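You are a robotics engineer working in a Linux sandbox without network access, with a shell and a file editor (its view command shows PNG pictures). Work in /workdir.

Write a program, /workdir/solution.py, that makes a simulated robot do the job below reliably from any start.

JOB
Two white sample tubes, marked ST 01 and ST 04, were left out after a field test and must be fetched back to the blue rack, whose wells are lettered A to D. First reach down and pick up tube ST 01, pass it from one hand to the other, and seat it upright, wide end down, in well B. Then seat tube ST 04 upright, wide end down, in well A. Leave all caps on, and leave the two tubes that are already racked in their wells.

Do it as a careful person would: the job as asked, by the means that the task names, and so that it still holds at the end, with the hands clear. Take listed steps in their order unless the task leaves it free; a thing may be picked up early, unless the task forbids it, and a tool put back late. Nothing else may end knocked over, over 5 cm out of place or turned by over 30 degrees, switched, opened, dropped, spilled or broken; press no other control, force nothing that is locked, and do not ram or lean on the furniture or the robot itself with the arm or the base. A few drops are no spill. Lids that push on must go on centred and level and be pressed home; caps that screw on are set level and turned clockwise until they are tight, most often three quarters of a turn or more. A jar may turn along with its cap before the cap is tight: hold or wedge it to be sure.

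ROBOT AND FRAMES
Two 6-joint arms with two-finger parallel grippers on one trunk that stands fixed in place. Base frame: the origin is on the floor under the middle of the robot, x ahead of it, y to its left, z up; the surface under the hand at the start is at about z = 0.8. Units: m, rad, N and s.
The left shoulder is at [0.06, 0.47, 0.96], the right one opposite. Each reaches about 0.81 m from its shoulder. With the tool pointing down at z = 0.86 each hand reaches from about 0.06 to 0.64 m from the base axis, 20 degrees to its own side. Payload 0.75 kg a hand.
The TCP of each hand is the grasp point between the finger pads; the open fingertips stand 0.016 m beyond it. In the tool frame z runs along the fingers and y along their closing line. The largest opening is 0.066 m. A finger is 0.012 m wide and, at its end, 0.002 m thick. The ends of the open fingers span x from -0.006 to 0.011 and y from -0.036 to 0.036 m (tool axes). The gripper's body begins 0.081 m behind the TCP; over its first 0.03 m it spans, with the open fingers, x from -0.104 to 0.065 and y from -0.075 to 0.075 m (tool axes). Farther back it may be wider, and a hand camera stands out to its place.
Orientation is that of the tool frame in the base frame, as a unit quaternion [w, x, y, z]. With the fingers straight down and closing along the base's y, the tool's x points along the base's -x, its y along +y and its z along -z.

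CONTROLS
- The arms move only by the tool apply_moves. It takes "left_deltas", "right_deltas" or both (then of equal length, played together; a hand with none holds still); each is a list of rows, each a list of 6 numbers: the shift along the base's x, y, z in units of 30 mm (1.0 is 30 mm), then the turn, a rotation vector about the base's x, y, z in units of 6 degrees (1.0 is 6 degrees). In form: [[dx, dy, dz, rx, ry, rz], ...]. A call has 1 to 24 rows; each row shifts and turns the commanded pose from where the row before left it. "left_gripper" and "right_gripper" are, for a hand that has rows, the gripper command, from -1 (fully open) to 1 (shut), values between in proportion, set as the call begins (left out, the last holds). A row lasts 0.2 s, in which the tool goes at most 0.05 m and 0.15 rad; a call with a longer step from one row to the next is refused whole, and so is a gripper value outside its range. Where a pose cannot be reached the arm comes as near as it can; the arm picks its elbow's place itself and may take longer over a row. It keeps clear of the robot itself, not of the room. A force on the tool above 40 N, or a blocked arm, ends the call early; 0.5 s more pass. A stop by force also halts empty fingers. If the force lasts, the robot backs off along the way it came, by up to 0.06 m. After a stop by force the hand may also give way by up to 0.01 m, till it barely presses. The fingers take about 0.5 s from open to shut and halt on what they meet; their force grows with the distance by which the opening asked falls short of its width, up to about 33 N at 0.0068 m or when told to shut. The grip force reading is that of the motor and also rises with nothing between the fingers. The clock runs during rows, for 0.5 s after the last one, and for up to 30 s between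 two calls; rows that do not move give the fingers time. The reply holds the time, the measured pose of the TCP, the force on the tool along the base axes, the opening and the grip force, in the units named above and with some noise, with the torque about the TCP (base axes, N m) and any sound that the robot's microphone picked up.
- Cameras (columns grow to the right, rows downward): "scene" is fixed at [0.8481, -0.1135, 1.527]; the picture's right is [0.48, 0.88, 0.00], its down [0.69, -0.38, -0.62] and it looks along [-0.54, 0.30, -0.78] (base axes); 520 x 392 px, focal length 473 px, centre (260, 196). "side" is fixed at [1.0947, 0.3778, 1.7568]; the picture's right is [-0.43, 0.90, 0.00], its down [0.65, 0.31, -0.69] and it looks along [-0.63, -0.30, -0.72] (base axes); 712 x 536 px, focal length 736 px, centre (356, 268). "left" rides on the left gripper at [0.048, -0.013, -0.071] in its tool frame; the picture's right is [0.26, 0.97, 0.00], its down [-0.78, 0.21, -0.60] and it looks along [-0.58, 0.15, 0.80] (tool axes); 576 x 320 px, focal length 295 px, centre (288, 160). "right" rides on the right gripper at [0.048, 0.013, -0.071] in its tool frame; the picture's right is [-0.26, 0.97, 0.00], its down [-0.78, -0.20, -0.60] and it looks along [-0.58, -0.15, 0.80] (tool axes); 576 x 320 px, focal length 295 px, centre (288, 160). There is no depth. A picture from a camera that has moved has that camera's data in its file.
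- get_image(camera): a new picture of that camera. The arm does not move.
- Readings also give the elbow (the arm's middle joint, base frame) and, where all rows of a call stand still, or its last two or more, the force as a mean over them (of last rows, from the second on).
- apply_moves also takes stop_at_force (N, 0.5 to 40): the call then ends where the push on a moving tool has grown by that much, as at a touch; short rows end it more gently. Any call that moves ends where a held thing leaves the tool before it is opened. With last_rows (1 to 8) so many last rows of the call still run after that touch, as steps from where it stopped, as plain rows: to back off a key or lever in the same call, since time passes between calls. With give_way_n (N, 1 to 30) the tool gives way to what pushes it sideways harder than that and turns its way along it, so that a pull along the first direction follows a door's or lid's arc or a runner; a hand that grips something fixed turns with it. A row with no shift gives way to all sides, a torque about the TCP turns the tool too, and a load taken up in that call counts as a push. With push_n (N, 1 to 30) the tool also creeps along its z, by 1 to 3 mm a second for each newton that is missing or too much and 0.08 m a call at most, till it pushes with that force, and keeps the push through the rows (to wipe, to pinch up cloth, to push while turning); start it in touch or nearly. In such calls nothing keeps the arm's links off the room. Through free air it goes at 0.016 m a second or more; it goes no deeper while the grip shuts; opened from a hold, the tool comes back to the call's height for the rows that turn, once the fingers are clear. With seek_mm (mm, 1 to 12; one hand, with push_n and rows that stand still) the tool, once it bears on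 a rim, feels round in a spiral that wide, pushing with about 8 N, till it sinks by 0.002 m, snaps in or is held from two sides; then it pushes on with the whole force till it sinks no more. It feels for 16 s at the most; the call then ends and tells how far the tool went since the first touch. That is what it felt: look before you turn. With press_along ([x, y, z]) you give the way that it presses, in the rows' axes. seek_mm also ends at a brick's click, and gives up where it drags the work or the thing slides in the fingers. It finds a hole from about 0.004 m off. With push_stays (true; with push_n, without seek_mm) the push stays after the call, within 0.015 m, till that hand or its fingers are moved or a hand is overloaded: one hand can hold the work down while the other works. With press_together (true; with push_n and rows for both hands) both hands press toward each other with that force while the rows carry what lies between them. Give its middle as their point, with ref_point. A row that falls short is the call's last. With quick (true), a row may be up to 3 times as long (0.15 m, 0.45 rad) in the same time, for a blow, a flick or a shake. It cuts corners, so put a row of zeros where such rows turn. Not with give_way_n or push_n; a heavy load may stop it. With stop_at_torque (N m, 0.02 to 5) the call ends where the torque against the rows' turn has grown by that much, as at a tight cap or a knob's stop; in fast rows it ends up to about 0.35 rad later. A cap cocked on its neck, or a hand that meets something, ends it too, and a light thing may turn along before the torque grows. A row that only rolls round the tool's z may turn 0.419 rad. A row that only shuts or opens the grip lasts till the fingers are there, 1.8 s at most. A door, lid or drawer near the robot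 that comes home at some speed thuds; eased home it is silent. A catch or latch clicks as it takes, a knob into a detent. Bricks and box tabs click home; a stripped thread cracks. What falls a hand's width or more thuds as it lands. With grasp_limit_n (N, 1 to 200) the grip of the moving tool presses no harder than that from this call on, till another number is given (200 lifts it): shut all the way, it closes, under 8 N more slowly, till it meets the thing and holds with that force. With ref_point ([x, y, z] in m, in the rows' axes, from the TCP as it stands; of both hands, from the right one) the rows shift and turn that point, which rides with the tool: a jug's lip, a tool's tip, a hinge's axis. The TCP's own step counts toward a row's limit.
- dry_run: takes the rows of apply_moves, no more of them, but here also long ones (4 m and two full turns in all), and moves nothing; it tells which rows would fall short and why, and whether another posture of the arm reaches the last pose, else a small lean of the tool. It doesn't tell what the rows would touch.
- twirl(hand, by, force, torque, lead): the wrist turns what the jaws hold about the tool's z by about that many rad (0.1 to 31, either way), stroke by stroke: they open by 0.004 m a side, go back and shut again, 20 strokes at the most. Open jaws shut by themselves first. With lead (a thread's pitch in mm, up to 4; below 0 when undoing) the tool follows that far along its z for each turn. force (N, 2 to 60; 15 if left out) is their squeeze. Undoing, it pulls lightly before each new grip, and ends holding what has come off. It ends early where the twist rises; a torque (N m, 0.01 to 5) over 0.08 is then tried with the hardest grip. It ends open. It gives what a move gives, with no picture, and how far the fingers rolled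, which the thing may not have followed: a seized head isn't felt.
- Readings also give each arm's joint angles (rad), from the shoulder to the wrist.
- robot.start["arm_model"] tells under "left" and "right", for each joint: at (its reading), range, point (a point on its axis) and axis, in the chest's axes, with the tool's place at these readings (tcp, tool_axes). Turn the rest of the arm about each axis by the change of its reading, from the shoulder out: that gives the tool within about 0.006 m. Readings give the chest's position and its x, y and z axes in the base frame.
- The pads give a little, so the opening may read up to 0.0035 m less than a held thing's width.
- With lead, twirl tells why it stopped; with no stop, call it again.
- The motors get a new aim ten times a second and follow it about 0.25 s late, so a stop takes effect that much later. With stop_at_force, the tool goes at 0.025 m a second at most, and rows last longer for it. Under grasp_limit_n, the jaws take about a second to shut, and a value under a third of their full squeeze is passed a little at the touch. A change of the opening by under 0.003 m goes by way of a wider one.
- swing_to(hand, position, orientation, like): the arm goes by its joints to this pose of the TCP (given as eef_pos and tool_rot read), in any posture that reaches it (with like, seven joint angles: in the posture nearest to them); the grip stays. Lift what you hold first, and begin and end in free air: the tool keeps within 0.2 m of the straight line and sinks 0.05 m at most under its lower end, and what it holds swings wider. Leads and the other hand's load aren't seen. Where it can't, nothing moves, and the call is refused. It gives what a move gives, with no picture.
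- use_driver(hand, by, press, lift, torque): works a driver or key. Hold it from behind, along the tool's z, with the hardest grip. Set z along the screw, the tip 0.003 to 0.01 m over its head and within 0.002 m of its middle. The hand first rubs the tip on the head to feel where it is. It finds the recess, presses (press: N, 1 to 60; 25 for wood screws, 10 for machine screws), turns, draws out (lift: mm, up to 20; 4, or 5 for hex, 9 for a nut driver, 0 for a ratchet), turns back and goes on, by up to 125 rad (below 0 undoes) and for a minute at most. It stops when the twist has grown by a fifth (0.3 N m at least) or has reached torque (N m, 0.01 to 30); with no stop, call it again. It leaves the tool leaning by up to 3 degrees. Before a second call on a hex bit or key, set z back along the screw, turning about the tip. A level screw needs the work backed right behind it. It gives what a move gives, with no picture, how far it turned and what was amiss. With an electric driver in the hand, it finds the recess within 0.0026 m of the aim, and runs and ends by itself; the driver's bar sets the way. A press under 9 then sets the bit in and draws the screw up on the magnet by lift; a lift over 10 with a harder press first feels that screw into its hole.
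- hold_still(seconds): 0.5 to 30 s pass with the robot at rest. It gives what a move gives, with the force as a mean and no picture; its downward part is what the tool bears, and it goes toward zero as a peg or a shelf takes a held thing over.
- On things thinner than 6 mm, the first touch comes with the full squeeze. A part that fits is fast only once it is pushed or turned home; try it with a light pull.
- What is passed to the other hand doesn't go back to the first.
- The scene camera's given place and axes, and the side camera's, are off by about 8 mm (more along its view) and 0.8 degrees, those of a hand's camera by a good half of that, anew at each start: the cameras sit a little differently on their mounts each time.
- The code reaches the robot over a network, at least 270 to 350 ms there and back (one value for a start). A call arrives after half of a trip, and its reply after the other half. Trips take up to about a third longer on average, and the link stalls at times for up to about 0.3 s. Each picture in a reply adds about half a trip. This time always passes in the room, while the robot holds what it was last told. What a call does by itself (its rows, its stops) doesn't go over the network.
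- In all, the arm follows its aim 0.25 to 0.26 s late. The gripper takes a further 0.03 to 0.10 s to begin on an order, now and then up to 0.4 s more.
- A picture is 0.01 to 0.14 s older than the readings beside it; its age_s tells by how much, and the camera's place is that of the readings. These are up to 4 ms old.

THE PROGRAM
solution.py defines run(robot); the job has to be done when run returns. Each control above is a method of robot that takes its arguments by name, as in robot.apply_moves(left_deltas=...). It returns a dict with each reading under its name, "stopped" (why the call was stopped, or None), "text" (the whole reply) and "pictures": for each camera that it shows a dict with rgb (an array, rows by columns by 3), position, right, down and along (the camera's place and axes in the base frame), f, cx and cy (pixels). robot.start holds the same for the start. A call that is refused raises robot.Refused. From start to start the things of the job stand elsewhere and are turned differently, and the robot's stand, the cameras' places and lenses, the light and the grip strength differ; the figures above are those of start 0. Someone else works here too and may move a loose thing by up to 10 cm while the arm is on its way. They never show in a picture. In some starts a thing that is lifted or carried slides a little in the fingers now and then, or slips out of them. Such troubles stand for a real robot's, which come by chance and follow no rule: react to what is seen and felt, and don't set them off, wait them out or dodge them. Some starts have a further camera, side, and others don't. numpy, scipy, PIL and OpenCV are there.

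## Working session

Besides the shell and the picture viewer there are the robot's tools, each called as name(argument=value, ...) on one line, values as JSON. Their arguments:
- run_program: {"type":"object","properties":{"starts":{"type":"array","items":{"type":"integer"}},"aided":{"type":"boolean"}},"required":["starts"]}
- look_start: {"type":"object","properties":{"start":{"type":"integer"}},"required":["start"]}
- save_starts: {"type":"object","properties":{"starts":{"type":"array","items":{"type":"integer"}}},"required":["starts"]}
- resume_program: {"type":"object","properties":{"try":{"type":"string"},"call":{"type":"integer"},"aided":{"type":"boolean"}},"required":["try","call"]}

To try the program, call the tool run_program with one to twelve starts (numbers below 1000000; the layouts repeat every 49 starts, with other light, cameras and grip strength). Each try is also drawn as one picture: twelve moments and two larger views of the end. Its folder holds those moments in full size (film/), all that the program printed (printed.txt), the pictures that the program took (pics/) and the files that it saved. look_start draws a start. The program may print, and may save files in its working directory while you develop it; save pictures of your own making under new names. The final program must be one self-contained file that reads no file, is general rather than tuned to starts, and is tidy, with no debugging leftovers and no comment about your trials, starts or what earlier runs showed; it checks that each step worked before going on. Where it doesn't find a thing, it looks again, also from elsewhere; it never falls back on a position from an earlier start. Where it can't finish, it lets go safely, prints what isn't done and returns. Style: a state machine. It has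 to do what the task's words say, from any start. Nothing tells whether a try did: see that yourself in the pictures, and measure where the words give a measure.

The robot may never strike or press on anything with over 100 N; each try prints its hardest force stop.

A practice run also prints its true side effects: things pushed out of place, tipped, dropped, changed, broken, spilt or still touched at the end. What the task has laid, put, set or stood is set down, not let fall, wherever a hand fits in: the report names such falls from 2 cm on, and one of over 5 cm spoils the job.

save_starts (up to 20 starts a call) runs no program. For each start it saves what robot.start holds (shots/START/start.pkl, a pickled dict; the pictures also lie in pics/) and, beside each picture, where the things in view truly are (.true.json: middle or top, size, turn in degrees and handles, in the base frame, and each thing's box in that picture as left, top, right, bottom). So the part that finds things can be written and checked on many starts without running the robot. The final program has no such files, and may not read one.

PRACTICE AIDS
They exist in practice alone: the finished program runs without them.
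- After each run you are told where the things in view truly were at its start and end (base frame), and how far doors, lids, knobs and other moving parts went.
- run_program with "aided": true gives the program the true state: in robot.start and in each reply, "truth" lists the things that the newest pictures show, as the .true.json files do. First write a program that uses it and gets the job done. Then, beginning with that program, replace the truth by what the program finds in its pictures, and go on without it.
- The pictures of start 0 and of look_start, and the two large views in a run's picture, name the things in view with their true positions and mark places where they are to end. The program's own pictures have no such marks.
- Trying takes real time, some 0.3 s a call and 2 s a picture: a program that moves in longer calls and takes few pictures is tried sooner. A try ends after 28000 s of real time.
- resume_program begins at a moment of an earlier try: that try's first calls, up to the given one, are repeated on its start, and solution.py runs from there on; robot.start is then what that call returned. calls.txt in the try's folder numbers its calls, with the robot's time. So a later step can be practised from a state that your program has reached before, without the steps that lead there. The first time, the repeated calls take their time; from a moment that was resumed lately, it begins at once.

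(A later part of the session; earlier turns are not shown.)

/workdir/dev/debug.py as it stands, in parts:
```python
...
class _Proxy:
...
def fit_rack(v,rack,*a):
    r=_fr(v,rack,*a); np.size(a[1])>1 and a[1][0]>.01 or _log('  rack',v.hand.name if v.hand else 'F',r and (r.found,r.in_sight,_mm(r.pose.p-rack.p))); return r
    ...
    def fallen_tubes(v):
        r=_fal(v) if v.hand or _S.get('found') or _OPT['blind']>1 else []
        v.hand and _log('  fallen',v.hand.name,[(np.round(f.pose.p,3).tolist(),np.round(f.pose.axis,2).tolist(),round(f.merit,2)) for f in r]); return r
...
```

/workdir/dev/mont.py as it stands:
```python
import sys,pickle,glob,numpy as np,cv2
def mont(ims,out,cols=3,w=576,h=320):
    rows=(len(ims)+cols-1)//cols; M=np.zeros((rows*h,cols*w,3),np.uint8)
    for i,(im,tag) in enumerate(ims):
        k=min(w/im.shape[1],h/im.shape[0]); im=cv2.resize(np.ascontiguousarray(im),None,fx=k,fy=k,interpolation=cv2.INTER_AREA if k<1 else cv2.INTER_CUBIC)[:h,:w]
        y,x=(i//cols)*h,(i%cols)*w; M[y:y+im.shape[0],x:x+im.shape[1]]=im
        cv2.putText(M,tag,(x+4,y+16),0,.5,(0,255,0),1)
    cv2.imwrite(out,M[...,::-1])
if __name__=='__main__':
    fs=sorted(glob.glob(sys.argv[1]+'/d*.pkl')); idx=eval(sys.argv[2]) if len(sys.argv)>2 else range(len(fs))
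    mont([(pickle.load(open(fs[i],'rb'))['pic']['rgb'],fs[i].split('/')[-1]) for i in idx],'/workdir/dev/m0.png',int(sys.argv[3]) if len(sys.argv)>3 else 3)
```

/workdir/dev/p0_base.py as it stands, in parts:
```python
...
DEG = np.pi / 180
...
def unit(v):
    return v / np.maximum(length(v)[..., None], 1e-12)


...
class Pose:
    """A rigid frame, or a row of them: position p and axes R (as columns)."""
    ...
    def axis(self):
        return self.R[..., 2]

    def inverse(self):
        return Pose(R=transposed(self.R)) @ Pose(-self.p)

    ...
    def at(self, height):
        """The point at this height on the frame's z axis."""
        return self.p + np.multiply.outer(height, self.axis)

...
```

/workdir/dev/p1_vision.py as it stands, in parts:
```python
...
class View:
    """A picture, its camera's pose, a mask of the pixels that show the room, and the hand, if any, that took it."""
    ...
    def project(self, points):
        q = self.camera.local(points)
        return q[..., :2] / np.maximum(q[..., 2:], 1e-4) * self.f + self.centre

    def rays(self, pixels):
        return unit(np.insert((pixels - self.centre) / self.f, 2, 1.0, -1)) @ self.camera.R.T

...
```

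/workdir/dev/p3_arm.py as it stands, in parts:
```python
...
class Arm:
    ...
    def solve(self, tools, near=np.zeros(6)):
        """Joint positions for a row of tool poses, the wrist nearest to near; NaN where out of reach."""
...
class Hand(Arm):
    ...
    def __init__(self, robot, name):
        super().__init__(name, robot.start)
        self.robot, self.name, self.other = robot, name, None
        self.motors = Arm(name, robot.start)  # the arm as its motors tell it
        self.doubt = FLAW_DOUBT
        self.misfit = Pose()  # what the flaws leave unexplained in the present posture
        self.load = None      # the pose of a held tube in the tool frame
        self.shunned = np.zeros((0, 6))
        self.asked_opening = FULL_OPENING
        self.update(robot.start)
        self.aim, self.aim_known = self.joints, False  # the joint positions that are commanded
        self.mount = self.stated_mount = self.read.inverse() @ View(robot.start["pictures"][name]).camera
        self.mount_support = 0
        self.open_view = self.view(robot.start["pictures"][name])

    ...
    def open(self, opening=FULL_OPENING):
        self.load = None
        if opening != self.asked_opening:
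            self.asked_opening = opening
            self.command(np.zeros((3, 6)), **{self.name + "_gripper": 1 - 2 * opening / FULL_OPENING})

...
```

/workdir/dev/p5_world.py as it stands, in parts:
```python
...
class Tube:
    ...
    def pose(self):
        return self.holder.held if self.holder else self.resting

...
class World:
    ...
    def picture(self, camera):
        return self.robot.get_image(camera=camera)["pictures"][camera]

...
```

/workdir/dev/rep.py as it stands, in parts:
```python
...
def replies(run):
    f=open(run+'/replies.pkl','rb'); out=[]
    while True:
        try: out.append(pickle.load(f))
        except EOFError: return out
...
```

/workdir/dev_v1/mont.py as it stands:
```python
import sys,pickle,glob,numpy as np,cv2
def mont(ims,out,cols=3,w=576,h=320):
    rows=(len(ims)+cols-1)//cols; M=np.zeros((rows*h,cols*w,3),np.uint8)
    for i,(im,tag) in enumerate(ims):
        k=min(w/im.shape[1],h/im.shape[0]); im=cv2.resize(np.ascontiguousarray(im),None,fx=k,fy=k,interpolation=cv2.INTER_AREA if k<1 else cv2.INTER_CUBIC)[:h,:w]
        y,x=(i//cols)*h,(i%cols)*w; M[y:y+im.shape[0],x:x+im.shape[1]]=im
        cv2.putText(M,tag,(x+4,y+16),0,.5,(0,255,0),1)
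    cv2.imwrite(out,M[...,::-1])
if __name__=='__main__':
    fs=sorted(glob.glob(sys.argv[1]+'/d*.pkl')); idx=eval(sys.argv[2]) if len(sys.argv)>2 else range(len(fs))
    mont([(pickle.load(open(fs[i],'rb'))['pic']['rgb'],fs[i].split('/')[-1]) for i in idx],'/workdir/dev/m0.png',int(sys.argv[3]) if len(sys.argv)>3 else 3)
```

run_program(starts=[3,14,27], aided=true)

```text
start 3: the program ran to its end; ended at 348 s after 230 calls; force stops 0; side effects: none; picture: runs/026_start3/film.png
truly, at the start (base frame, m): sample tube middle [0.579, 0.148, 0.895], turned 119.0 degrees; rack well B top [0.534, -0.082, 0.808], turned -90.0 degrees; sample tube middle [0.316, 0.088, 0.895], turned -82.0 degrees; rack well A top [0.534, -0.016, 0.808], turned -90.0 degrees; tube cap middle [0.534, -0.148, 0.995], turned -80.0 degrees; tube cap middle [0.316, 0.088, 0.986], turned -82.0 degrees; tube cap middle [0.534, -0.214, 0.995], turned -105.0 degrees; sample tube middle [0.534, -0.148, 0.903], turned -80.0 degrees; sample tube middle [0.534, -0.214, 0.903], turned -105.0 degrees; gravel stone middle [0.487, 0.776, 0.805], turned 44.0 degrees; blue tube rack middle [0.53, -0.115, 0.819], turned -90.0 degrees; gravel stone middle [0.497, 0.79, 0.803], turned -33.0 degrees; pebble middle [0.496, 0.813, 0.804], turned -47.0 degrees; gravel stone middle [0.493, 0.839, 0.805], turned -20.0 degrees; gravel stone middle [0.486, 0.866, 0.804], turned 48.0 degrees; pebble middle [0.517, 0.793, 0.804], turned -64.0 degrees
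truly, at the end (base frame, m): sample tube middle [0.534, -0.082, 0.903], turned -21.0 degrees; rack well B top [0.534, -0.082, 0.808], turned -90.0 degrees; sample tube middle [0.535, -0.017, 0.903], turned -98.0 degrees; rack well A top [0.534, -0.016, 0.808], turned -90.0 degrees; tube cap middle [0.534, -0.214, 0.995], turned -105.0 degrees; tube cap middle [0.534, -0.148, 0.995], turned -80.0 degrees; sample tube middle [0.534, -0.214, 0.903], turned -105.0 degrees; tube cap middle [0.534, -0.082, 0.995], turned -21.0 degrees; crust crumb middle [0.557, 0.365, 0.804], turned -38.0 degrees; sample tube middle [0.534, -0.148, 0.903], turned -80.0 degrees; crust crumb middle [0.554, 0.321, 0.804], turned 0.0 degrees; crust crumb middle [0.519, 0.237, 0.804], turned -37.0 degrees; crust crumb middle [0.573, 0.441, 0.803], turned -72.0 degrees; grey rock core middle [0.545, -0.551, 0.809], turned -90.0 degrees; crust crumb middle [0.505, 0.209, 0.804], turned -71.0 degrees; brown rock core middle [0.545, -0.591, 0.809], turned -90.0 degrees
Could not bring the tube over its well: the tube has left the right hand
Both tubes are seated in their wells.

start 14: the program ran to its end; ended at 712 s after 436 calls; force stops 0; side effects: none; picture: runs/026_start14/film.png
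truly, at the start (base frame, m): sample tube middle [0.61, 0.195, 0.895], turned -163.0 degrees; rack well B top [0.534, -0.082, 0.808], turned -90.0 degrees; sample tube middle [0.437, 0.048, 0.895], turned 19.0 degrees; rack well A top [0.534, -0.016, 0.808], turned -90.0 degrees; tube cap middle [0.437, 0.048, 0.986], turned 19.0 degrees; tube cap middle [0.534, -0.148, 0.995], turned -80.0 degrees; tube cap middle [0.534, -0.214, 0.995], turned -105.0 degrees; sample tube middle [0.534, -0.148, 0.903], turned -80.0 degrees; sample tube middle [0.534, -0.214, 0.903], turned -105.0 degrees; tube cap middle [0.61, 0.195, 0.986], turned -163.0 degrees; blue tube rack middle [0.53, -0.115, 0.819], turned -90.0 degrees; crust crumb middle [0.505, 0.209, 0.804], turned -71.0 degrees; crust crumb middle [0.519, 0.237, 0.804], turned -37.0 degrees; crust crumb middle [0.555, 0.197, 0.803], turned 88.0 degrees; crust crumb middle [0.564, 0.212, 0.803], turned 82.0 degrees; crust crumb middle [0.584, 0.248, 0.804], turned 28.0 degrees
truly, at the end (base frame, m): sample tube middle [0.535, -0.083, 0.903], turned 8.0 degrees; rack well B top [0.534, -0.082, 0.808], turned -90.0 degrees; sample tube middle [0.533, -0.017, 0.903], turned -13.0 degrees; rack well A top [0.534, -0.016, 0.808], turned -90.0 degrees; tube cap middle [0.534, -0.214, 0.995], turned -105.0 degrees; tube cap middle [0.534, -0.148, 0.995], turned -80.0 degrees; sample tube middle [0.534, -0.214, 0.903], turned -105.0 degrees; tube cap middle [0.535, -0.083, 0.995], turned 8.0 degrees; sample tube middle [0.534, -0.148, 0.903], turned -80.0 degrees; crust crumb middle [0.519, 0.237, 0.804], turned -37.0 degrees; crust crumb middle [0.505, 0.209, 0.804], turned -71.0 degrees; grey rock core middle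 [0.545, -0.551, 0.809], turned -90.0 degrees; crust crumb middle [0.584, 0.248, 0.804], turned 28.0 degrees; brown rock core middle [0.545, -0.591, 0.809], turned -90.0 degrees; crust crumb middle [0.564, 0.212, 0.803], turned 82.0 degrees; tube cap middle [0.533, -0.017, 0.995], turned -13.0 degrees
truly, parts that move: tester power switch turns from 0 (shut) to 18 (open) degrees: -0 at the start, -0 to -0 on the way, -0 at the end
Could not bring the tube over its well: the tube has left the right hand
Could not grasp the tube: the right hand did not get to its place
Could not grasp the tube: the right hand did not get to its place
Could not grasp the tube: the right hand did not get to its place
Could not grasp the tube: the right hand did not get to its place
Could not grasp the tube: the right hand did not get to its place
Both tubes are seated in their wells.

start 27: the program ran to its end; ended at 526 s after 327 calls; force stops 0; side effects: none; picture: runs/026_start27/film.png
truly, at the start (base frame, m): sample tube middle [0.594, 0.365, 0.895], turned -4.0 degrees; rack well B top [0.534, -0.032, 0.808], turned -90.0 degrees; sample tube middle [0.396, 0.169, 0.895], turned -144.0 degrees; rack well A top [0.534, 0.034, 0.808], turned -90.0 degrees; tube cap middle [0.534, -0.098, 0.995], turned -80.0 degrees; tube cap middle [0.396, 0.169, 0.986], turned -144.0 degrees; tube cap middle [0.534, -0.164, 0.995], turned -105.0 degrees; tube cap middle [0.594, 0.365, 0.986], turned -4.0 degrees; sample tube middle [0.534, -0.098, 0.903], turned -80.0 degrees; sample tube middle [0.534, -0.164, 0.903], turned -105.0 degrees; blue tube rack middle [0.53, -0.065, 0.819], turned -90.0 degrees; crust crumb middle [0.554, 0.371, 0.804], turned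 0.0 degrees; crust crumb middle [0.557, 0.415, 0.804], turned -38.0 degrees; crust crumb middle [0.519, 0.287, 0.804], turned -37.0 degrees; crust crumb middle [0.505, 0.259, 0.804], turned -71.0 degrees; crust crumb middle [0.573, 0.49, 0.803], turned -72.0 degrees
truly, at the end (base frame, m): sample tube middle [0.534, -0.033, 0.903], turned 124.0 degrees; rack well B top [0.534, -0.032, 0.808], turned -90.0 degrees; sample tube middle [0.533, 0.033, 0.903], turned -163.0 degrees; rack well A top [0.534, 0.034, 0.808], turned -90.0 degrees; tube cap middle [0.534, -0.164, 0.995], turned -105.0 degrees; tube cap middle [0.534, -0.098, 0.995], turned -80.0 degrees; sample tube middle [0.534, -0.164, 0.903], turned -105.0 degrees; crust crumb middle [0.519, 0.287, 0.804], turned -37.0 degrees; crust crumb middle [0.505, 0.259, 0.804], turned -71.0 degrees; crust crumb middle [0.554, 0.371, 0.804], turned 0.0 degrees; grey rock core middle [0.545, -0.501, 0.809], turned -90.0 degrees; crust crumb middle [0.557, 0.415, 0.804], turned -38.0 degrees; brown rock core middle [0.545, -0.541, 0.809], turned -90.0 degrees; white core tray middle [0.545, -0.54, 0.806], turned -90.0 degrees; crust crumb middle [0.564, 0.262, 0.803], turned 82.0 degrees; crust crumb middle [0.555, 0.247, 0.803], turned 88.0 degrees
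Could not bring the tube over its well: the tube has left the right hand
Both tubes are seated in their wells.
```

```bash
cd /workdir; python dev/dig.py 026; awk '/TEST DROP/{f=1} f' runs/026_start14/log.txt | cut -c1-220 | head -90
```

```text
026_start14 711.1s real 1493 cpu 117 pics 192 align [4, 3] err max 1.4 grips 138 155 168 14 14 | HOVE: #73 TEST DROP HOVE: #74 TEXT heard: thud HOVE: #75 !! SETBACK the tube has left the right hand SURV:TILT#78[0.239, 0.035, 0.813]95 SURV:moved#79 SURV:moved#79 SURV:moved#90 SURV:moved#90 GRAS: #109 TEXT right hand out of reach, approached as far as the arm can: row 3 (row 3: t GRAS: #110 TEXT right hand out of reach, approached as far as the arm can: row 2 (row 2: t GRAS: #111 TEXT right hand out of reach, approached as far as the arm can: row 2 (row 2: t GRAS: #112 TEXT right hand out of reach, approached as far as the arm can: row 2 (row 2: t GRAS: #113 TEXT right hand out of reach, approached as far as the arm can: row 2 (row 2: t GRAS: #114 TEXT right hand out of reach, approached as far as the arm can: row 2 (row 2: t GRAS: #114 !! SETBACK the right hand did not get to its place SURV:moved#118 SURV:moved#118 GRAS: #134 TEXT right hand out of reach, approached as far as the arm can: row 3 (row 3: t GRAS: #135 TEXT right hand out of reach, approached as far as the arm can: row 2 (row 2: t GRAS: #136 TEXT right hand out of reach, approached as far as the arm can: row 2 (row 2: t GRAS: #137 TEXT right hand out of reach, approached as far as the arm can: row 2 (row 2: t GRAS: #138 TEXT right hand out of reach, approached as far as the arm can: row 2 (row 2: t GRAS: #139 TEXT right hand out of reach, approached as far as the arm can: row 2 (row 2: t GRAS: #139 !! SETBACK the right hand did not get to its place SURV:moved#143 SURV:moved#143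 GRAS: #158 TEXT right hand out of reach, approached as far as the arm can: row 3 (row 3: t GRAS: #159 TEXT right hand out of reach, approached as far as the arm can: row 2 (row 2: t GRAS: #160 TEXT right hand out of reach, approached as far as the arm can: row 2 (row 2: t GRAS: #161 TEXT right hand out of reach, approached as far as the arm can: row 2 (row 2: t GRAS: #162 TEXT right hand out of reach, approached as far as the arm can: row 2 (row 2: t GRAS: #163 TEXT right hand out of reach, approached as far as the arm can: row 2 (row 2: t GRAS: #163 !! SETBACK the right hand did not get to its place SURV:moved#166 SURV:moved#166 GRAS: #183 TEXT right hand out of reach, approached as far as the arm can: row 3 (row 3: t GRAS: #184 TEXT right hand out of reach, approached as far as the arm can: row 2 (row 2: t GRAS: #185 TEXT right hand out of reach, approached as far as the arm can: row 2 (row 2: t GRAS: #186 TEXT right hand out of reach, approached as far as the arm can: row 2 (row 2: t GRAS: #187 TEXT right hand out of reach, approached as far as the arm can: row 2 (row 2: t GRAS: #188 TEXT right hand out of reach, approached as far as the arm can: row 2 (row 2: t GRAS: #188 !! SETBACK the right hand did not get to its place SURV:moved#191 SURV:moved#191 GRAS: #207 TEXT right hand out of reach, approached as far as the arm can: row 2 (row 2: t GRAS: #208 TEXT right hand out of reach, approached as far as the arm can: row 2 (row 2: t GRAS: #209 TEXT right hand out of reach, approached as far as the arm can: row 2 (row 2: t GRAS: #210 TEXT right hand out of reach, approached as far as the arm can: row 2 (row 2: t GRAS: #211 TEXT right hand out of reach, approached as far as the arm can: row 2 (row 2: t GRAS: #212 TEXT right hand out of reach, approached as far as the arm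 can: row 2 (row 2: t GRAS: #212 !! SETBACK the right hand did not get to its place SURV:moved#215 SURV:moved#215 GRAS: #237 TEXT right hand out of reach, approached as far as the arm can: row 2 (row 2: t GRAS: #238 TEXT right hand out of reach, approached as far as the arm can: row 2 (row 2: t GRAS: #239 TEXT right hand out of reach, approached as far as the arm can: row 2 (row 2: t GRAS: #240 TEXT right hand out of reach, approached as far as the arm can: row 2 (row 2: t GRAS: #241 TEXT right hand out of reach, approached as far as the arm can: row 2 (row 2: t GRAS: #242 TEXT right hand out of reach, approached as far as the arm can: row 2 (row 2: t LIFT:TILT#246[0.236, 0.031, 0.863]95 LIFT:trk37FF
026_start27 525.8s real 1070 cpu 96 pics 146 align [3, 3] err max 1.8 grips 139 168 166 141 142 | HOVE: #72 TEST DROP HOVE: #73 TEXT heard: thud HOVE: #74 !! SETBACK the tube has left the right hand SURV:TILT#77[0.339, 0.11, 0.816]93 SURV:moved#78 SURV:moved#78 SURV:moved#89 SURV:moved#89 SURV:moved#93 SURV:moved#93 SURV:moved#93 SURV:moved#97 SURV:moved#97 SURV:moved#102 SURV:moved#102 SURV:moved#102 LIFT:TILT#125[0.345, 0.109, 0.866]92 PUT_: #131 REFUSED swing_to it found no way there; nothing moved [61.5, 12.2, 0.0, 102.3, 
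/026_start3 347.0s real 718 cpu 50 pics 107 align [3, 4] err max 1.8 grips 139 167 143 165 | HOVE:#61 TEST DROP HOVE:#63 !! SETBACK the tube has left the right hand
 105.8 #73 TEST DROP
 111.5 #74 TEXT heard: thud
 113.8 #75 !! SETBACK the tube has left the right hand
 113.8 #75 == DRAW_BACK right ST 01
 116.7 #76   glided left lead [-0.1, -1.9, -0.5, -2.1, -0.4, 2.1] miss [3.3, -1.5, 0.6] [-0.2, -0.1, 1.0]
 116.7 #76   glided right lead [0.0, -0.1, 0.1, 0.0, 0.0, 0.0] miss [0.0, 0.0, 0.0] [0.0, 0.0, 0.0]
 118.5 #77 == SURVEY right ST 01
 118.5 #78   truth new [([0.239, 0.035, 0.813], 95)]
 118.5 #79   rack F (85, 105, [0.1, 0.0, -0.1])
 118.5 #79   rack F (102, 115, [-0.1, 0.1, -0.1])
 118.5 #79   stays False ST 01 [ 0.318 -0.043  0.8  ] cam [ 0.97 -0.27  1.36]
 118.5 #79   stays False ST 01 [ 0.318 -0.043  0.8  ] cam [0.92 0.45 1.35]
 118.5 #79   route left 2 cpu 0.0 q [15.6, -27.5, 107.9, -1.9, 71.0, 0.5] p [0.355 0.4   1.133]
 129.7 #83   arrived left miss [2.3, 1.5, 4.3] dq [-0.4, 0.1, -0.8, -0.1, 0.3, 0.4]
 129.7 #83   route right 2 cpu 0.0 q [14.1, -27.5, 108.1, 2.6, 68.4, 1.9] p [ 0.363 -0.376  1.128]
 137.8 #88   arrived right miss [-0.6, -0.1, -2.3] dq [-0.2, 0.1, 0.2, 0.3, 0.2, -0.0]
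 137.8 #90   stays False ST 01 [ 0.318 -0.043  0.8  ] cam [ 0.97 -0.27  1.36]
 137.8 #90   stays None ST 01 [ 0.318 -0.043  0.8  ] cam [0.92 0.45 1.35]
 137.8 #90   stays False ST 01 [ 0.325 -0.012  0.846] cam [ 0.97 -0.27  1.36]
 137.8 #90   stock [ 0.534 -0.105  0.8  ] [('ST 01', [0.325, -0.012, 0.846], [-0.65, 0.74, -0.16]), ('ST 04', [0.436, 0.058, 0.8], [0.0, 0.0, 1.0])] [([0.239, 0.035, 0.813], 95), ([0.437, 0.048, 0.895], 0)]
 137.8 #90 == CHOOSE right ST 01
 137.8 #90 == REACH right ST 01
 137.8 #90   route right 2 cpu 0.0 q [72.7, 19.7, 70.5, -7.1, 70.4, -163.6] p [0.242 0.034 1.033]
 161.4 #93   arrived right miss [-0.7, 3.0, 4.8] dq [0.3, -0.0, -0.7, -0.3, 0.1, 0.2]
 161.4 #96   track 18 r ('like 0.78 30/33', [-23.1, -11.1, -16.8], [5.3, 4.9, 5.8])
 161.4 #96   label [ 0.29 -0.03  0.82] (None, 0)
 161.4 #96   error right [6.2, 32.6, 17.6] [-4.6, -9.1, 10.1] misfit [8.2, -9.1, 0.1]
 161.4 #96   route right 2 cpu 0.0 q [79.2, 39.6, 65.0, -18.4, 76.5, -39.3] p [0.23  0.062 0.906]
 166.8 #97   arrived right miss [0.6, 3.4, 5.0] dq [0.1, -0.0, -0.8, -0.2, 0.1, 0.3]
 171.5 #100   arrived right miss [0.4, 3.6, 4.5] dq [0.1, 0.1, -0.8, -0.2, 0.2, 0.3]
 171.5 #100 == GRASP right ST 01
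 171.5 #103   track 19 r ('like 0.87 22/25', [-13.0, 5.5, 0.4], [0.8, 1.4, 4.8])
 171.5 #103   label [ 0.31 -0.01  0.84] (None, 0)
 171.5 #103   error right [22.7, 27.6, 20.1] [-6.8, -6.5, 9.8] misfit [-1.9, -2.4, -1.5]
 179.9 #107   glided right lead [-0.1, -2.7, -0.7, 0.1, -0.0, -0.4] miss [0.5, 0.3, 1.0] [0.6, -0.5, 0.1]
 179.9 #108   track 20 r ('like 0.68 21/22', [-2.9, 2.3, 1.9], [0.6, 0.1, -1.7])
 179.9 #108   label [ 0.32 -0.01  0.85] (None, 0)
 179.9 #108   error right [26.2, 25.3, 17.3] [-5.7, -5.4, 10.6] misfit [0.3, -1.2, 0.7]
 182.2 #109 TEXT right hand out of reach, approached as far as the arm can: row 3 (row 3: the arm would meet the robot's body; short by 0.004 m and 0.0 rad)
 183.4 #110 TEXT right hand out of reach, approached as far as the arm can: row 2 (row 2: the arm would meet the robot's body; short by 0.006 m and 0.0 rad)
 184.7 #111 TEXT right hand out of reach, approached as far as the arm can: row 2 (row 2: the arm would meet the robot's body; short by 0.007 m and 0.0 rad)
 185.9 #112 TEXT right hand out of reach, approached as far as the arm can: row 2 (row 2: the arm would meet the robot's body; short by 0.007 m and 0.0 rad)
 187.1 #113 TEXT right hand out of reach, approached as far as the arm can: row 2 (row 2: the arm would meet the robot's body; short by 0.007 m and 0.0 rad)
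 188.4 #114 TEXT right hand out of reach, approached as far as the arm can: row 2 (row 2: the arm would meet the robot's body; short by 0.007 m and 0.0 rad)
 188.4 #114 !! SETBACK the right hand did not get to its place
 188.4 #114 == DRAW_BACK right ST 01
 188.4 #114   glided left lead [-0.0, -0.7, -0.2, 0.0, -0.0, 0.4] miss [0.0, 0.0, 0.0] [0.0, 0.0, 0.0]
 196.0 #116   glided right lead [0.2, -0.9, 1.8, -0.2, -0.3, 0.3] miss [-0.6, -2.5, 7.7] [0.5, 0.1, -0.3]
 196.0 #116 == SURVEY right ST 01
 196.0 #118   rack F (86, 105, [0.2, 0.0, 0.0])
 196.0 #118   rack F (103, 115, [0.1, 0.1, 0.1])
 196.0 #118   stays False ST 01 [ 0.325 -0.012  0.846] cam [ 0.97 -0.27  1.36]
 196.0 #118   stays False ST 01 [ 0.325 -0.012  0.846] cam [ 0.97 -0.27  1.36]
 196.0 #118   stock [ 0.534 -0.105  0.8  ] [('ST 01', [0.325, -0.012, 0.846], [-0.65, 0.74, -0.16]), ('ST 04', [0.436, 0.058, 0.8], [0.0, 0.0, 1.0])] [([0.239, 0.035, 0.813], 95), ([0.437, 0.048, 0.895], 0)]
 196.0 #118 == CHOOSE right ST 01
 196.0 #118 == REACH right ST 01
 196.0 #118   route right 2 cpu 0.0 q [66.6, 30.8, 62.8, 23.7, 76.3, 109.0] p [0.226 0.077 0.996]
 207.7 #119   arrived right miss [0.9, 0.2, 2.1] dq [-0.0, -0.4, 0.4, 0.1, -0.4, 0.2]
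 207.7 #122   track 21 r ('like 0.50 35/38', [7.7, 4.9, -1.9], [1.9, 2.2, 3.5])
 207.7 #122   label [ 0.33 -0.01  0.84] (None, 0)
 207.7 #122   error right [9.9, 21.9, 9.5] [-3.0, -7.4, 10.5] misfit [6.0, 1.4, 2.8]
 207.7 #122   route right 2 cpu 0.0 q [80.8, 45.7, 55.5, -21.2, 85.1, -37.7] p [0.234 0.066 0.908]
 215.8 #125   arrived right miss [0.6, 3.1, 4.6] dq [0.1, -0.2, -0.5, -0.1, -0.1, -0.0]
 221.9 #128   arrived right miss [0.2, 3.1, 4.6] dq [0.1, -0.2, -0.6, -0.1, -0.1, -0.3]
 221.9 #128 == GRASP right ST 01
 221.9 #131   track 22 r ('like 0.99 20/23', [-7.8, -2.9, 6.4], [0.9, 1.1, 2.1])
 221.9 #131   label [ 0.32 -0.02  0.85] (None, 0)
 221.9 #131   error right [25.9, 28.5, 18.7] [-7.3, -3.7, 9.7] misfit [-3.1, -2.5, 1.9]
 225.9 #132   glided right lead [-0.1, -2.7, 0.2, -0.0, -0.3, 0.4] miss [-0.9, -2.7, -1.9] [0.3, -0.2, -0.5]
 225.9 #133   track 23 r ('like 0.57 18/22', [-0.2, 2.5, -0.2], [-0.2, -0.2, -0.1])
 225.9 #133   label [ 0.33 -0.01  0.85] (None, 0)
 225.9 #133   error right [26.6, 26.7, 18.6] [-7.4, -3.7, 9.9] misfit [-1.1, -0.7, 1.1]
 228.1 #134 TEXT right hand out of reach, approached as far as the arm can: row 3 (row 3: the arm would meet the robot's body; short by 0.005 m and 0.0 rad)
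 229.4 #135 TEXT right hand out of reach, approached as far as the arm can: row 2 (row 2: the arm would meet the robot's body; short by 0.008 m and 0.0 rad)
 230.6 #136 TEXT right hand out of reach, approached as far as the arm can: row 2 (row 2: the arm would meet the robot's body; short by 0.01 m and 0.0 rad)
 231.8 #137 TEXT right hand out of reach, approached as far as the arm can: row 2 (row 2: the arm would meet the robot's body; short by 0.01 m and 0.0 rad)
 233.1 #138 TEXT right hand out of reach, approached as far as the arm can: row 2 (row 2: the arm would meet the robot's body; short by 0.009 m and 0.0 rad)
 234.4 #139 TEXT right hand out of reach, approached as far as the arm can: row 2 (row 2: the arm would meet the robot's body; short by 0.009 m and 0.0 rad)
 234.4 #139 !! SETBACK the right hand did not get to its place
 234.4 #139 == DRAW_BACK right ST 01
 234.4 #139   glided left lead [-0.0, -0.5, -0.2, 0.0, -0.0, 0.4] miss [0.0, 0.0, 0.0] [0.0, 0.0, 0.0]
 241.1 #141   glided right lead [-0.1, -2.8, 0.5, -0.0, -0.1, 0.2] miss [0.7, -2.7, 1.1] [-0.2, -0.0, -0.2]
 241.1 #141 == SURVEY right ST 01
 241.1 #143   rack F (87, 105, [-0.1, 0.0, -0.2])
 241.1 #143   rack F (102, 115, [0.1, 0.1, 0.2])
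 241.1 #143   stays False ST 01 [ 0.325 -0.012  0.846] cam [ 0.97 -0.27  1.35]
 241.1 #143   stays False ST 01 [ 0.325 -0.012  0.846] cam [ 0.97 -0.27  1.35]
 241.1 #143   stock [ 0.534 -0.105  0.8  ] [('ST 01', [0.325, -0.012, 0.846], [-0.65, 0.74, -0.16]), ('ST 04', [0.436, 0.058, 0.8], [0.0, 0.0, 1.0])] [([0.239, 0.035, 0.813], 95), ([0.437, 0.048, 0.895], 0)]
 241.1 #143 == CHOOSE right ST 01
 241.1 #143 == REACH right ST 01
```

View /workdir/runs/026_start14/film.png

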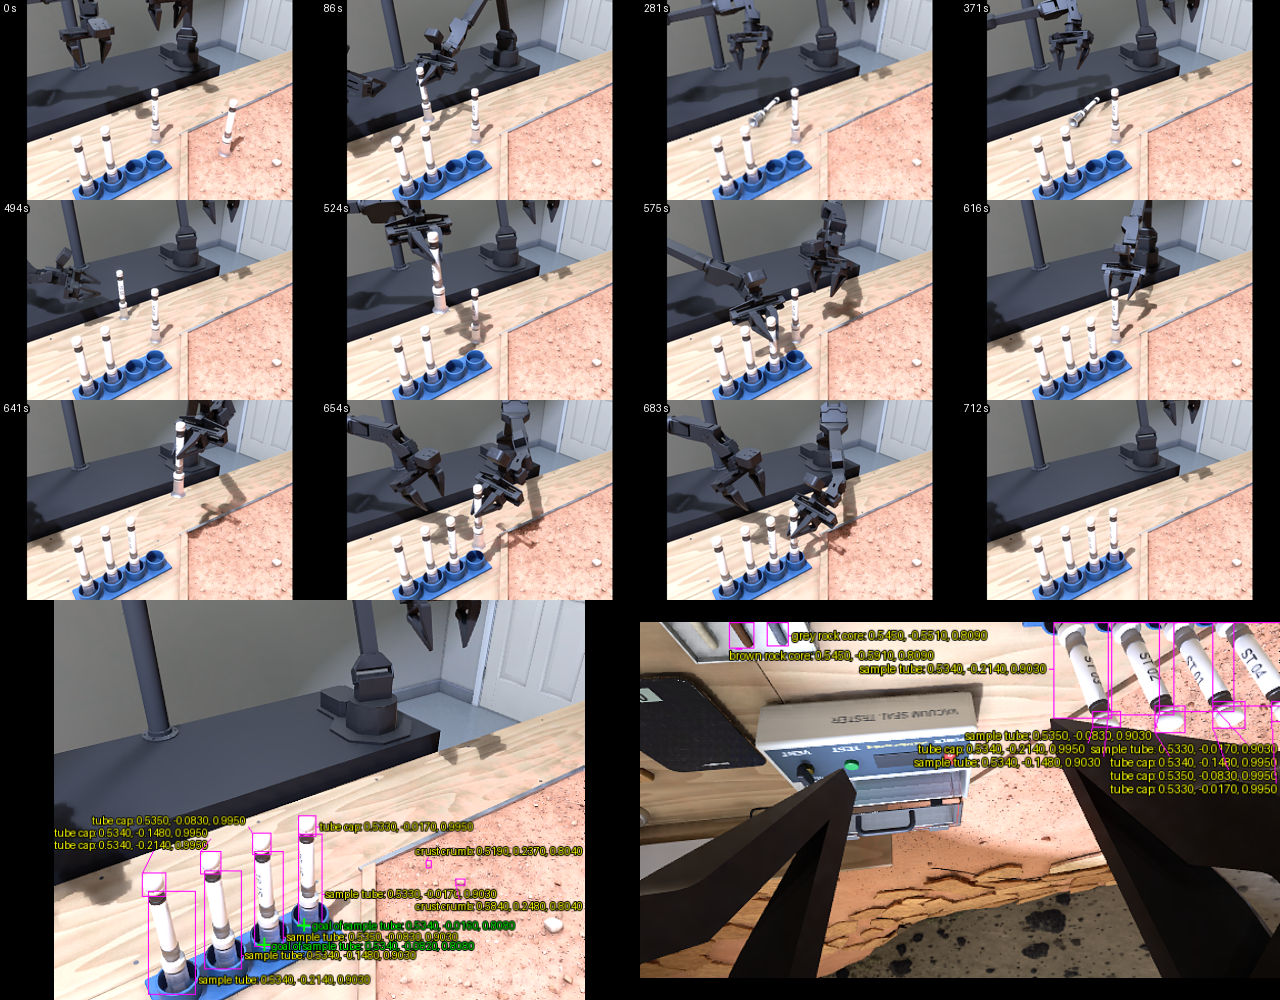

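```bash
cd /workdir; cat dev/rep.py | head -50; ls runs/026_start14/pics | sed -n 25,50p; cat dev/t24.py; python - <<'E'
from PIL import Image
a=Image.open('/workdir/start0/pics/000_scene.png'); b=Image.open('/workdir/start0/pics/000_side.png'); print(a.size,b.size)
import glob
print(glob.glob('/workdir/shots/0/*')[:10])
E
```

```text
from lib import *
def replies(run):
    f=open(run+'/replies.pkl','rb'); out=[]
    while True:
        try: out.append(pickle.load(f))
        except EOFError: return out
def trk(run,k):
    d=pickle.load(open(f'{run}/trk{k:03d}.pkl','rb')); vs=[]
    for im,p,R,f,c in d['views']:
        v=View.__new__(View); v.image=im.astype(np.float32); v.camera=Pose(p,R); v.f=f; v.centre=c; vs.append(v)
    return vs,Pose(*d['expected']),d['got'] and Pose(*d['got']),d
if __name__=='__main__':
    run=sys.argv[1]; ims=[]
    for k in eval(sys.argv[2]):
        vs,e,g,d=trk(run,k)
        for v in vs: ims.append((draw(v,[tube_edges(g or e,v)],2,int(sys.argv[4]) if len(sys.argv)>4 else None),f'{k} {"got" if g else "EXP"}'))
    c=int(sys.argv[3]) if len(sys.argv)>3 else 3
    mont(ims,'/workdir/dev/m0.png',c,1500//c,int(1500//c*(.56 if len(sys.argv)<5 else 1.2)))
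012_scene.json
012_scene.png
013_left.json
013_left.png
018_scene.json
018_scene.png
020_scene.json
020_scene.png
022_scene.json
022_scene.png
023_left.json
023_left.png
028_scene.json
028_scene.png
030_scene.json
030_scene.png
032_scene.json
032_scene.png
033_left.json
033_left.png
036_left.json
036_left.png
039_left.json
039_left.png
043_scene.json
043_scene.png
from fake import *
rng=np.random.default_rng(int(sys.argv[2]))
def moved(w):
    while True:
        k=rng.integers(3); a=rng.uniform(0,2*np.pi); d=rng.uniform(.05,.1)*np.array([np.cos(a),np.sin(a),0])
        rack=w.rack.shifted(d*(k==2)); ps=[t.resting.shifted(d*(k==i)) for i,t in enumerate(w.tubes)]
        if k==2: rack=rack@Pose(R=about(2,rng.normal()*10*DEG))
        l=[rack.local(p.p) for p in ps]
        if length(ps[0].p-ps[1].p)>.05 and all(abs(q[0]+.004)>.065 or abs(q[1])>.158 for q in l): break
    w.rack=rack
    for t,p in zip(w.tubes,ps): t.resting=p
    return 'mv%d %s %s r%s'%(k,np.round(ps[0].p[:2],2),np.round(ps[1].p[:2],2),np.round(rack.p[:2],2))
def fallen(w):
    while True:
        k=rng.integers(2); p=lying(rng.uniform(.25,.65),rng.uniform(-.2,.35),rng.uniform(-np.pi,np.pi)); s=placed(p,TUBE_SPHERES)
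        o=np.vstack([placed(w.rack,RACK_SPHERES),placed(w.tubes[1-k].pose,TUBE_SPHERES)])
        if (cdist(s[:,:3],o[:,:3])-o[:,3]-s[:,3:]).min()>0: break
    w.tubes[k].resting=p; return 'fl%d %s yaw %.0f'%(k,np.round(p.at(.125)[:2],2),np.arctan2(*p.axis[1::-1])/DEG)
for i in range(int(sys.argv[3])):
    n=int(rng.integers(49)); m=sys.argv[1]
    if m=='m': trial(n,moved)
    if m=='l': trial(n,fallen)
    if m=='f': trial(n,fail=['grasp','graspH','in','grasp','in'])
(520, 392) (712, 536)
['/workdir/shots/0/start.pkl', '/workdir/shots/0/pics']
```

```bash
cd /workdir; cat dev/lib.py; python - <<'E'
import sys; sys.path.insert(0,'/workdir/dev')
from PIL import Image
import numpy as np,json
ims=[]
for f in ('runs/026_start14/pics/089_scene.png','runs/026_start14/pics/090_side.png'):
    im=Image.open('/workdir/'+f).convert('RGB'); a=np.asarray(im).astype(float); a=255*(a/255)**0.6
    im=Image.fromarray(a.astype('uint8')); im=im.resize((1040,int(1040*im.height/im.width))); ims.append(im); print(open('/workdir/'+f[:-3]+'json').read()[:600])
W=Image.new('RGB',(1040,sum(i.height for i in ims))); y=0
for i in ims: W.paste(i,(0,y)); y+=i.height
W.save('/workdir/dev/m0.png')
E
```

```text
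import glob,pickle,json,os,sys,time
sys.path.insert(0,'/workdir/dev')
for _f in sorted(glob.glob('/workdir/dev/p[0-9]_*.py')): exec(compile(open(_f).read(),_f,'exec'))
from mont import mont
def q2R(q): return Rotation.from_quat([q[1],q[2],q[3],q[0]]).as_matrix()
def start(s): return pickle.load(open(f'/workdir/shots/{s}/start.pkl','rb'))
def truth(s):
    T={}
    for f in glob.glob(f'/workdir/shots/{s}/pics/*.true.json'):
        for t in json.load(open(f))['things']: T[(t['name'],tuple(t.get('centre',t.get('top'))))]=t
    A=[np.array(k[1]) for k in T if k[0]=='rack well A'][0]
    loose=sorted([(np.array(k[1])-[0,0,.095],t['yaw']) for k,t in T.items() if k[0]=='sample tube' and k[1][2]<.9],key=lambda a:-a[0][0])
    return Pose(A-[0,.099,.008]),loose
def draw(view,edgesets,k=2,box=None):
    im=cv2.resize(view.image[...,:3]*(.6+.4*view.image[...,3:]),None,fx=k,fy=k,interpolation=cv2.INTER_CUBIC).clip(0,255).astype(np.uint8).copy(); allp=[]
    for e in edgesets:
        for p in e.points:
            uv=(view.project(p)+.5)*k-.5
            if np.abs(uv).max()<5000: cv2.polylines(im,[(uv*16).astype(np.int32)],False,(0,255,0),1,cv2.LINE_AA,4); allp.append(uv)
    if box and allp:
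        a=np.vstack(allp); lo=np.maximum(a.min(0)-box*k,0).astype(int); hi=(a.max(0)+box*k).astype(int)
        c=im[lo[1]:hi[1],lo[0]:hi[0]]
        if c.size: im=c
    return im
def hand_view(pic,r,h,cal=None):
    """returns view with camera corrected by finger calibration"""
    v=View(pic); tool=Pose(r[h+'_eef_pos'],q2R(r[h+'_tool_rot']))
    if cal is None:
        f=fit_fingers(v,tool,r[h+'_width']); cal=f.pose.inverse()@v.camera; v.ffit=f
    v.camera=tool@cal; v.cal=cal; v.tool=tool
    for s in(-1,1): v.hide(tool.point(finger_corners(s,r[h+'_width'])),3)
    return vTraceback (most recent call last):
  File "<stdin>", line 6, in <module>
    fp = builtins.open(filename, "rb")
FileNotFoundError: [Errno 2] No such file or directory: '/workdir/runs/026_start14/pics/089_scene.png'
```

View /workdir/dev/m0.png

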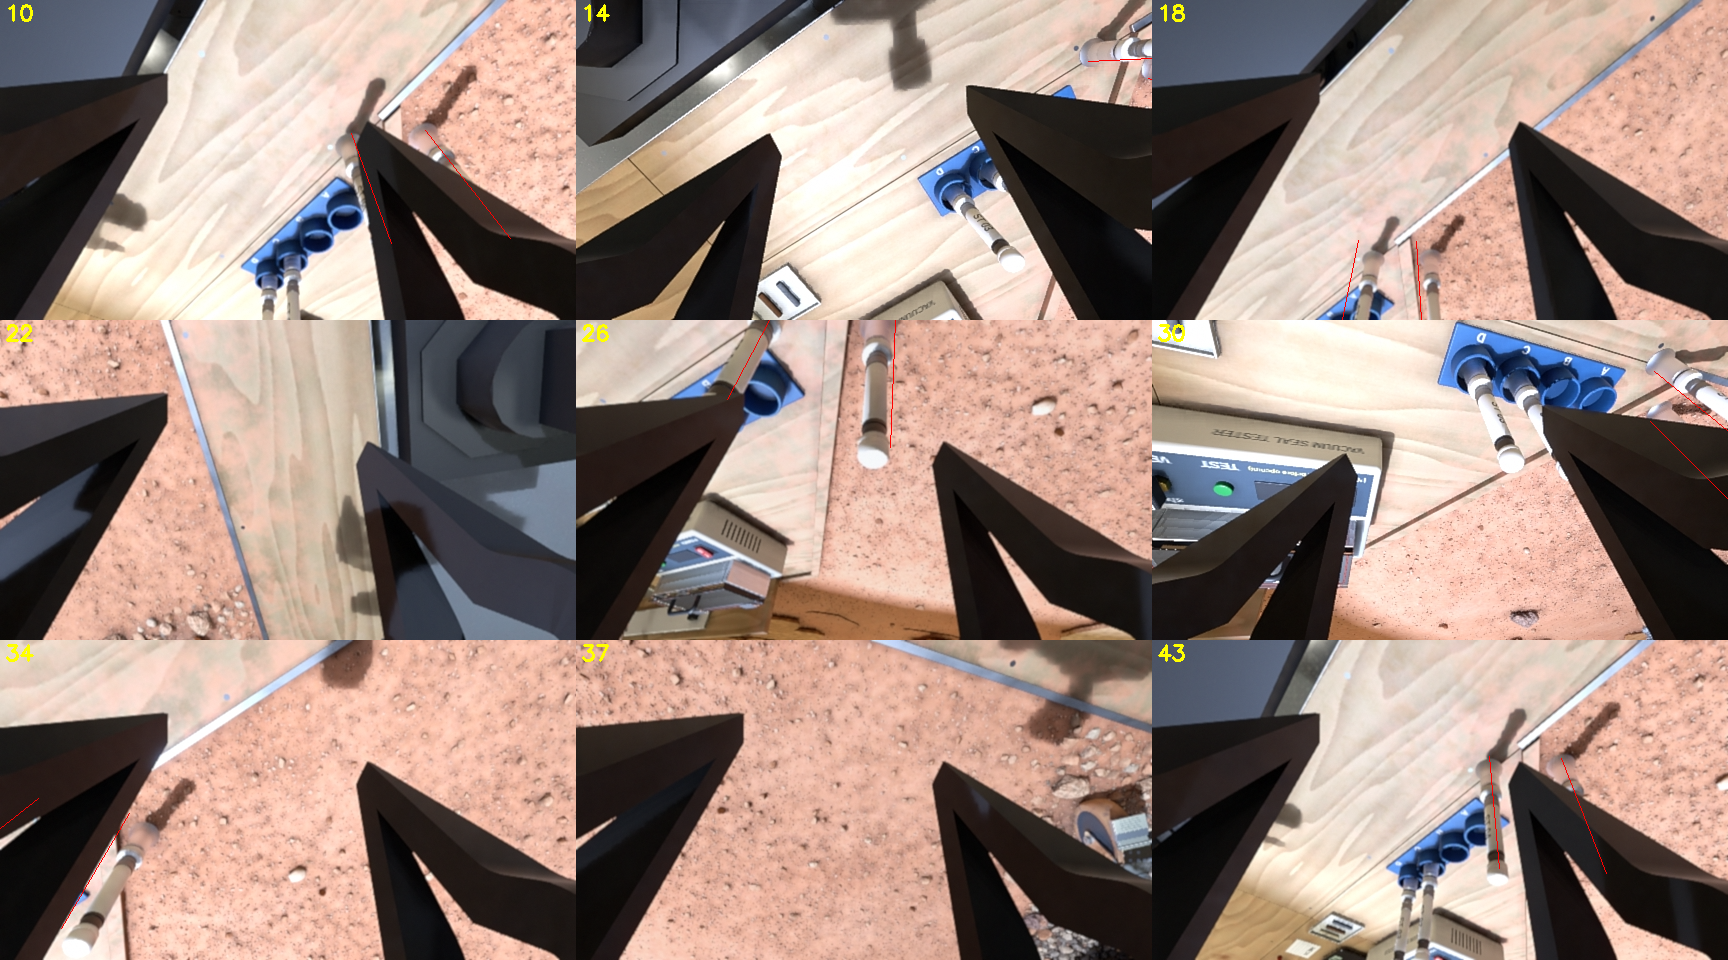

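```bash
cd /workdir/dev; cat > t42.py <<'E'
from rep import *
R=replies('/workdir/runs/026_start14')
pics=[(n,k['camera'],r['pictures'][k['camera']]) for n,(nm,k,r) in enumerate(R[1:],1) if nm=='get_image']
print([(n,c) for n,c,p in pics if 75<n<112])
ims=[]
def line(im,v,a,b,k,col):
    uv=(v.project(np.linspace(a,b,20))+.5)*k-.5
    cv2.polylines(im,[(uv*16).astype(np.int32)],False,col,1,cv2.LINE_AA,4)
for n,c,p in pics:
    if n in (89,90):
        v=View(p); k=1040/v.image.shape[1]
        im=cv2.resize(255*(v.image[...,:3]/255)**.6,None,fx=k,fy=k,interpolation=cv2.INTER_CUBIC).clip(0,255).astype(np.uint8).copy()
        for x,z,col in ((.15,.88,(0,255,0)),(.15,.8,(255,0,0)),(.2,.8,(0,0,255)),(-.1,.88,(0,255,0))):
            line(im,v,np.array([x,-.6,z]),np.array([x,.6,z]),k,col)
        ims.append(im)
cv2.imwrite('m0.png',np.vstack(ims)[...,::-1])
E
python t42.py
```

```text
[(78, 'scene'), (79, 'side'), (89, 'scene'), (90, 'side'), (94, 'scene'), (95, 'side'), (96, 'right'), (98, 'scene'), (99, 'side'), (101, 'scene'), (102, 'side'), (103, 'right'), (108, 'right')]
```

View /workdir/dev/m0.png

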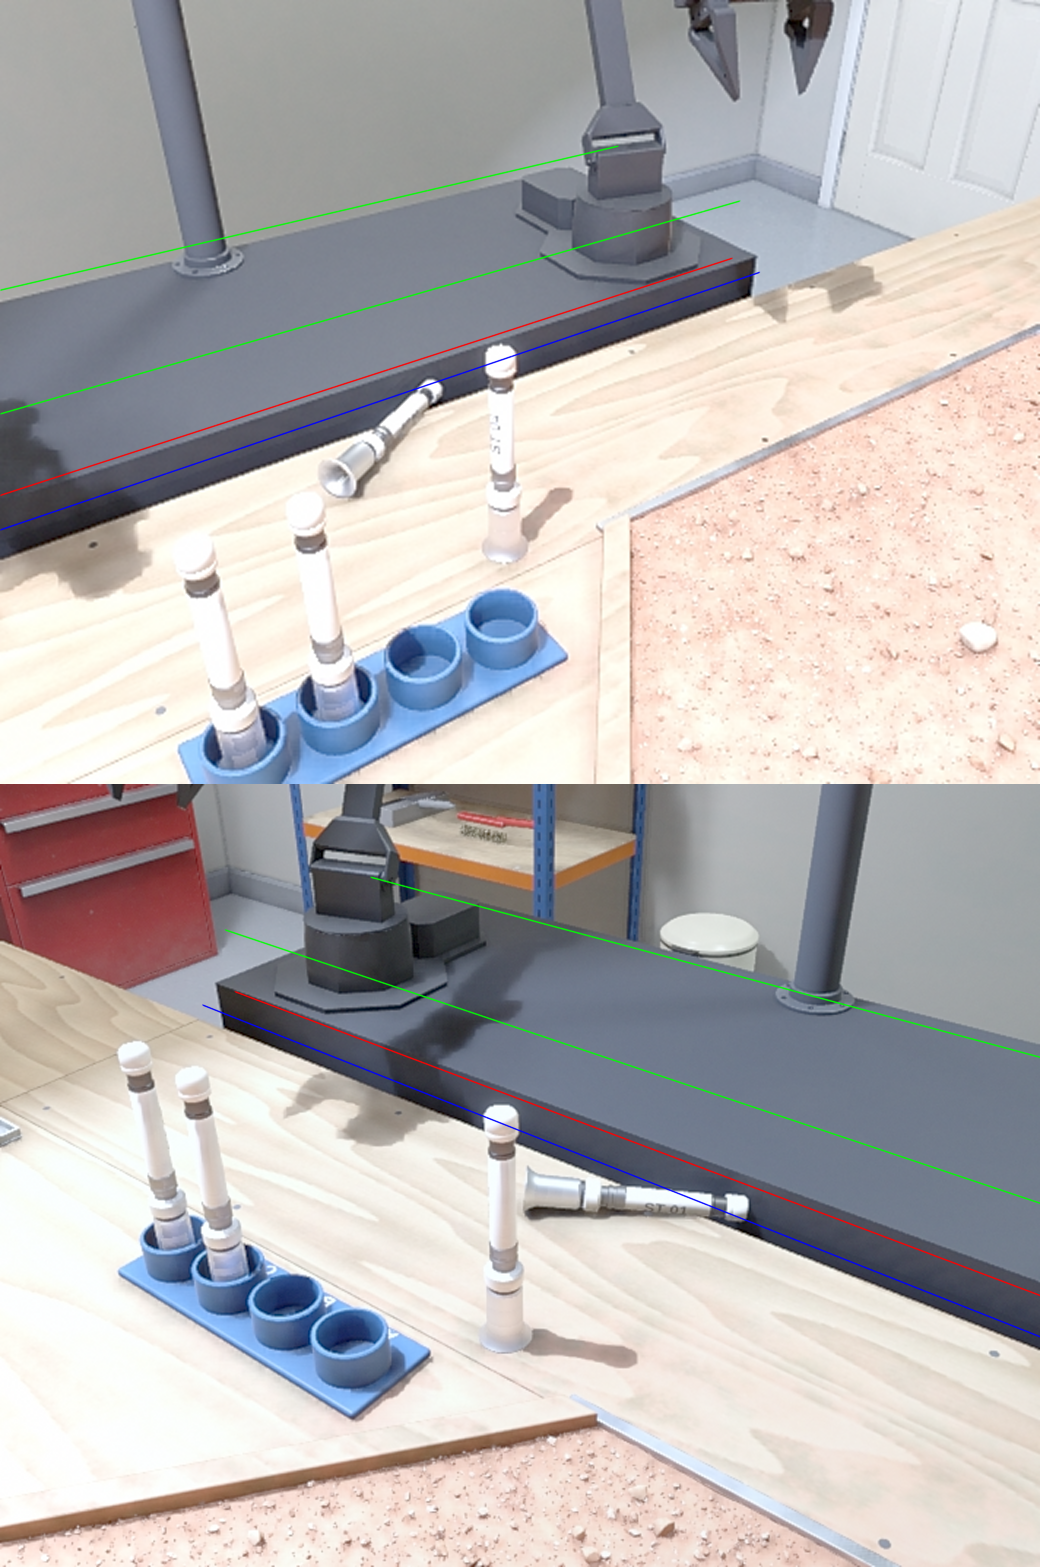

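```bash
cd /workdir/dev; cat > t43.py <<'E'
from rep import *
R=replies('/workdir/runs/026_start14')
pics={n:r['pictures'][k['camera']] for n,(nm,k,r) in enumerate(R[1:],1) if nm=='get_image'}
a,b=View(pics[89]),View(pics[90])
def plane(v,p,q,k):
    r=v.rays(np.array([p,q])/k); n=unit(np.cross(*r)); return n,n@v.camera.p
for nm,A,B in (('plate',((0,505),(755,256)),((218,984-784),(1040,1280-784))),('table',((0,560),(752,297)),((224,1028-784),(1040,1350-784)))):
    n1,d1=plane(a,*A,2); n2,d2=plane(b,*B,1040/712)
    print(nm,np.linalg.solve([n1,n2,[0,1,0]],[d1,d2,0]).round(3))
rack=Pose((0.534,-0.105,0.8))
for v in (a,b):
    f=fit_rack(v,rack,v.camera.p,.012,.5*DEG); v.camera=rack@f.pose.inverse()@v.camera
    for rep in range(3):
        print([(np.round(f.pose.at(.095),3).tolist(),np.round(f.pose.axis,2).tolist(),round(f.merit,2),f.found,f.in_sight) for f in fallen_tubes(v) if f.pose.axis[2]<.8])
E
python t43.py
```

```text
plate [-16.061   0.    -10.392]
table [-1.189  0.    -0.292]
[([0.522, -0.136, 0.875], [-0.93, 0.28, 0.24], np.float64(1.41), 22, 30)]
[]
[([0.523, -0.136, 0.877], [-0.93, 0.28, 0.24], np.float64(1.41), 22, 30)]
[]
[([0.236, 0.045, 0.811], [-0.37, 0.93, 0.07], np.float64(1.72), 29, 38), ([0.548, -0.117, 0.907], [-0.46, -0.67, 0.58], np.float64(1.35), 22, 30)]
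[([0.237, 0.045, 0.812], [-0.45, 0.89, 0.01], np.float64(1.79), 31, 38)]
```

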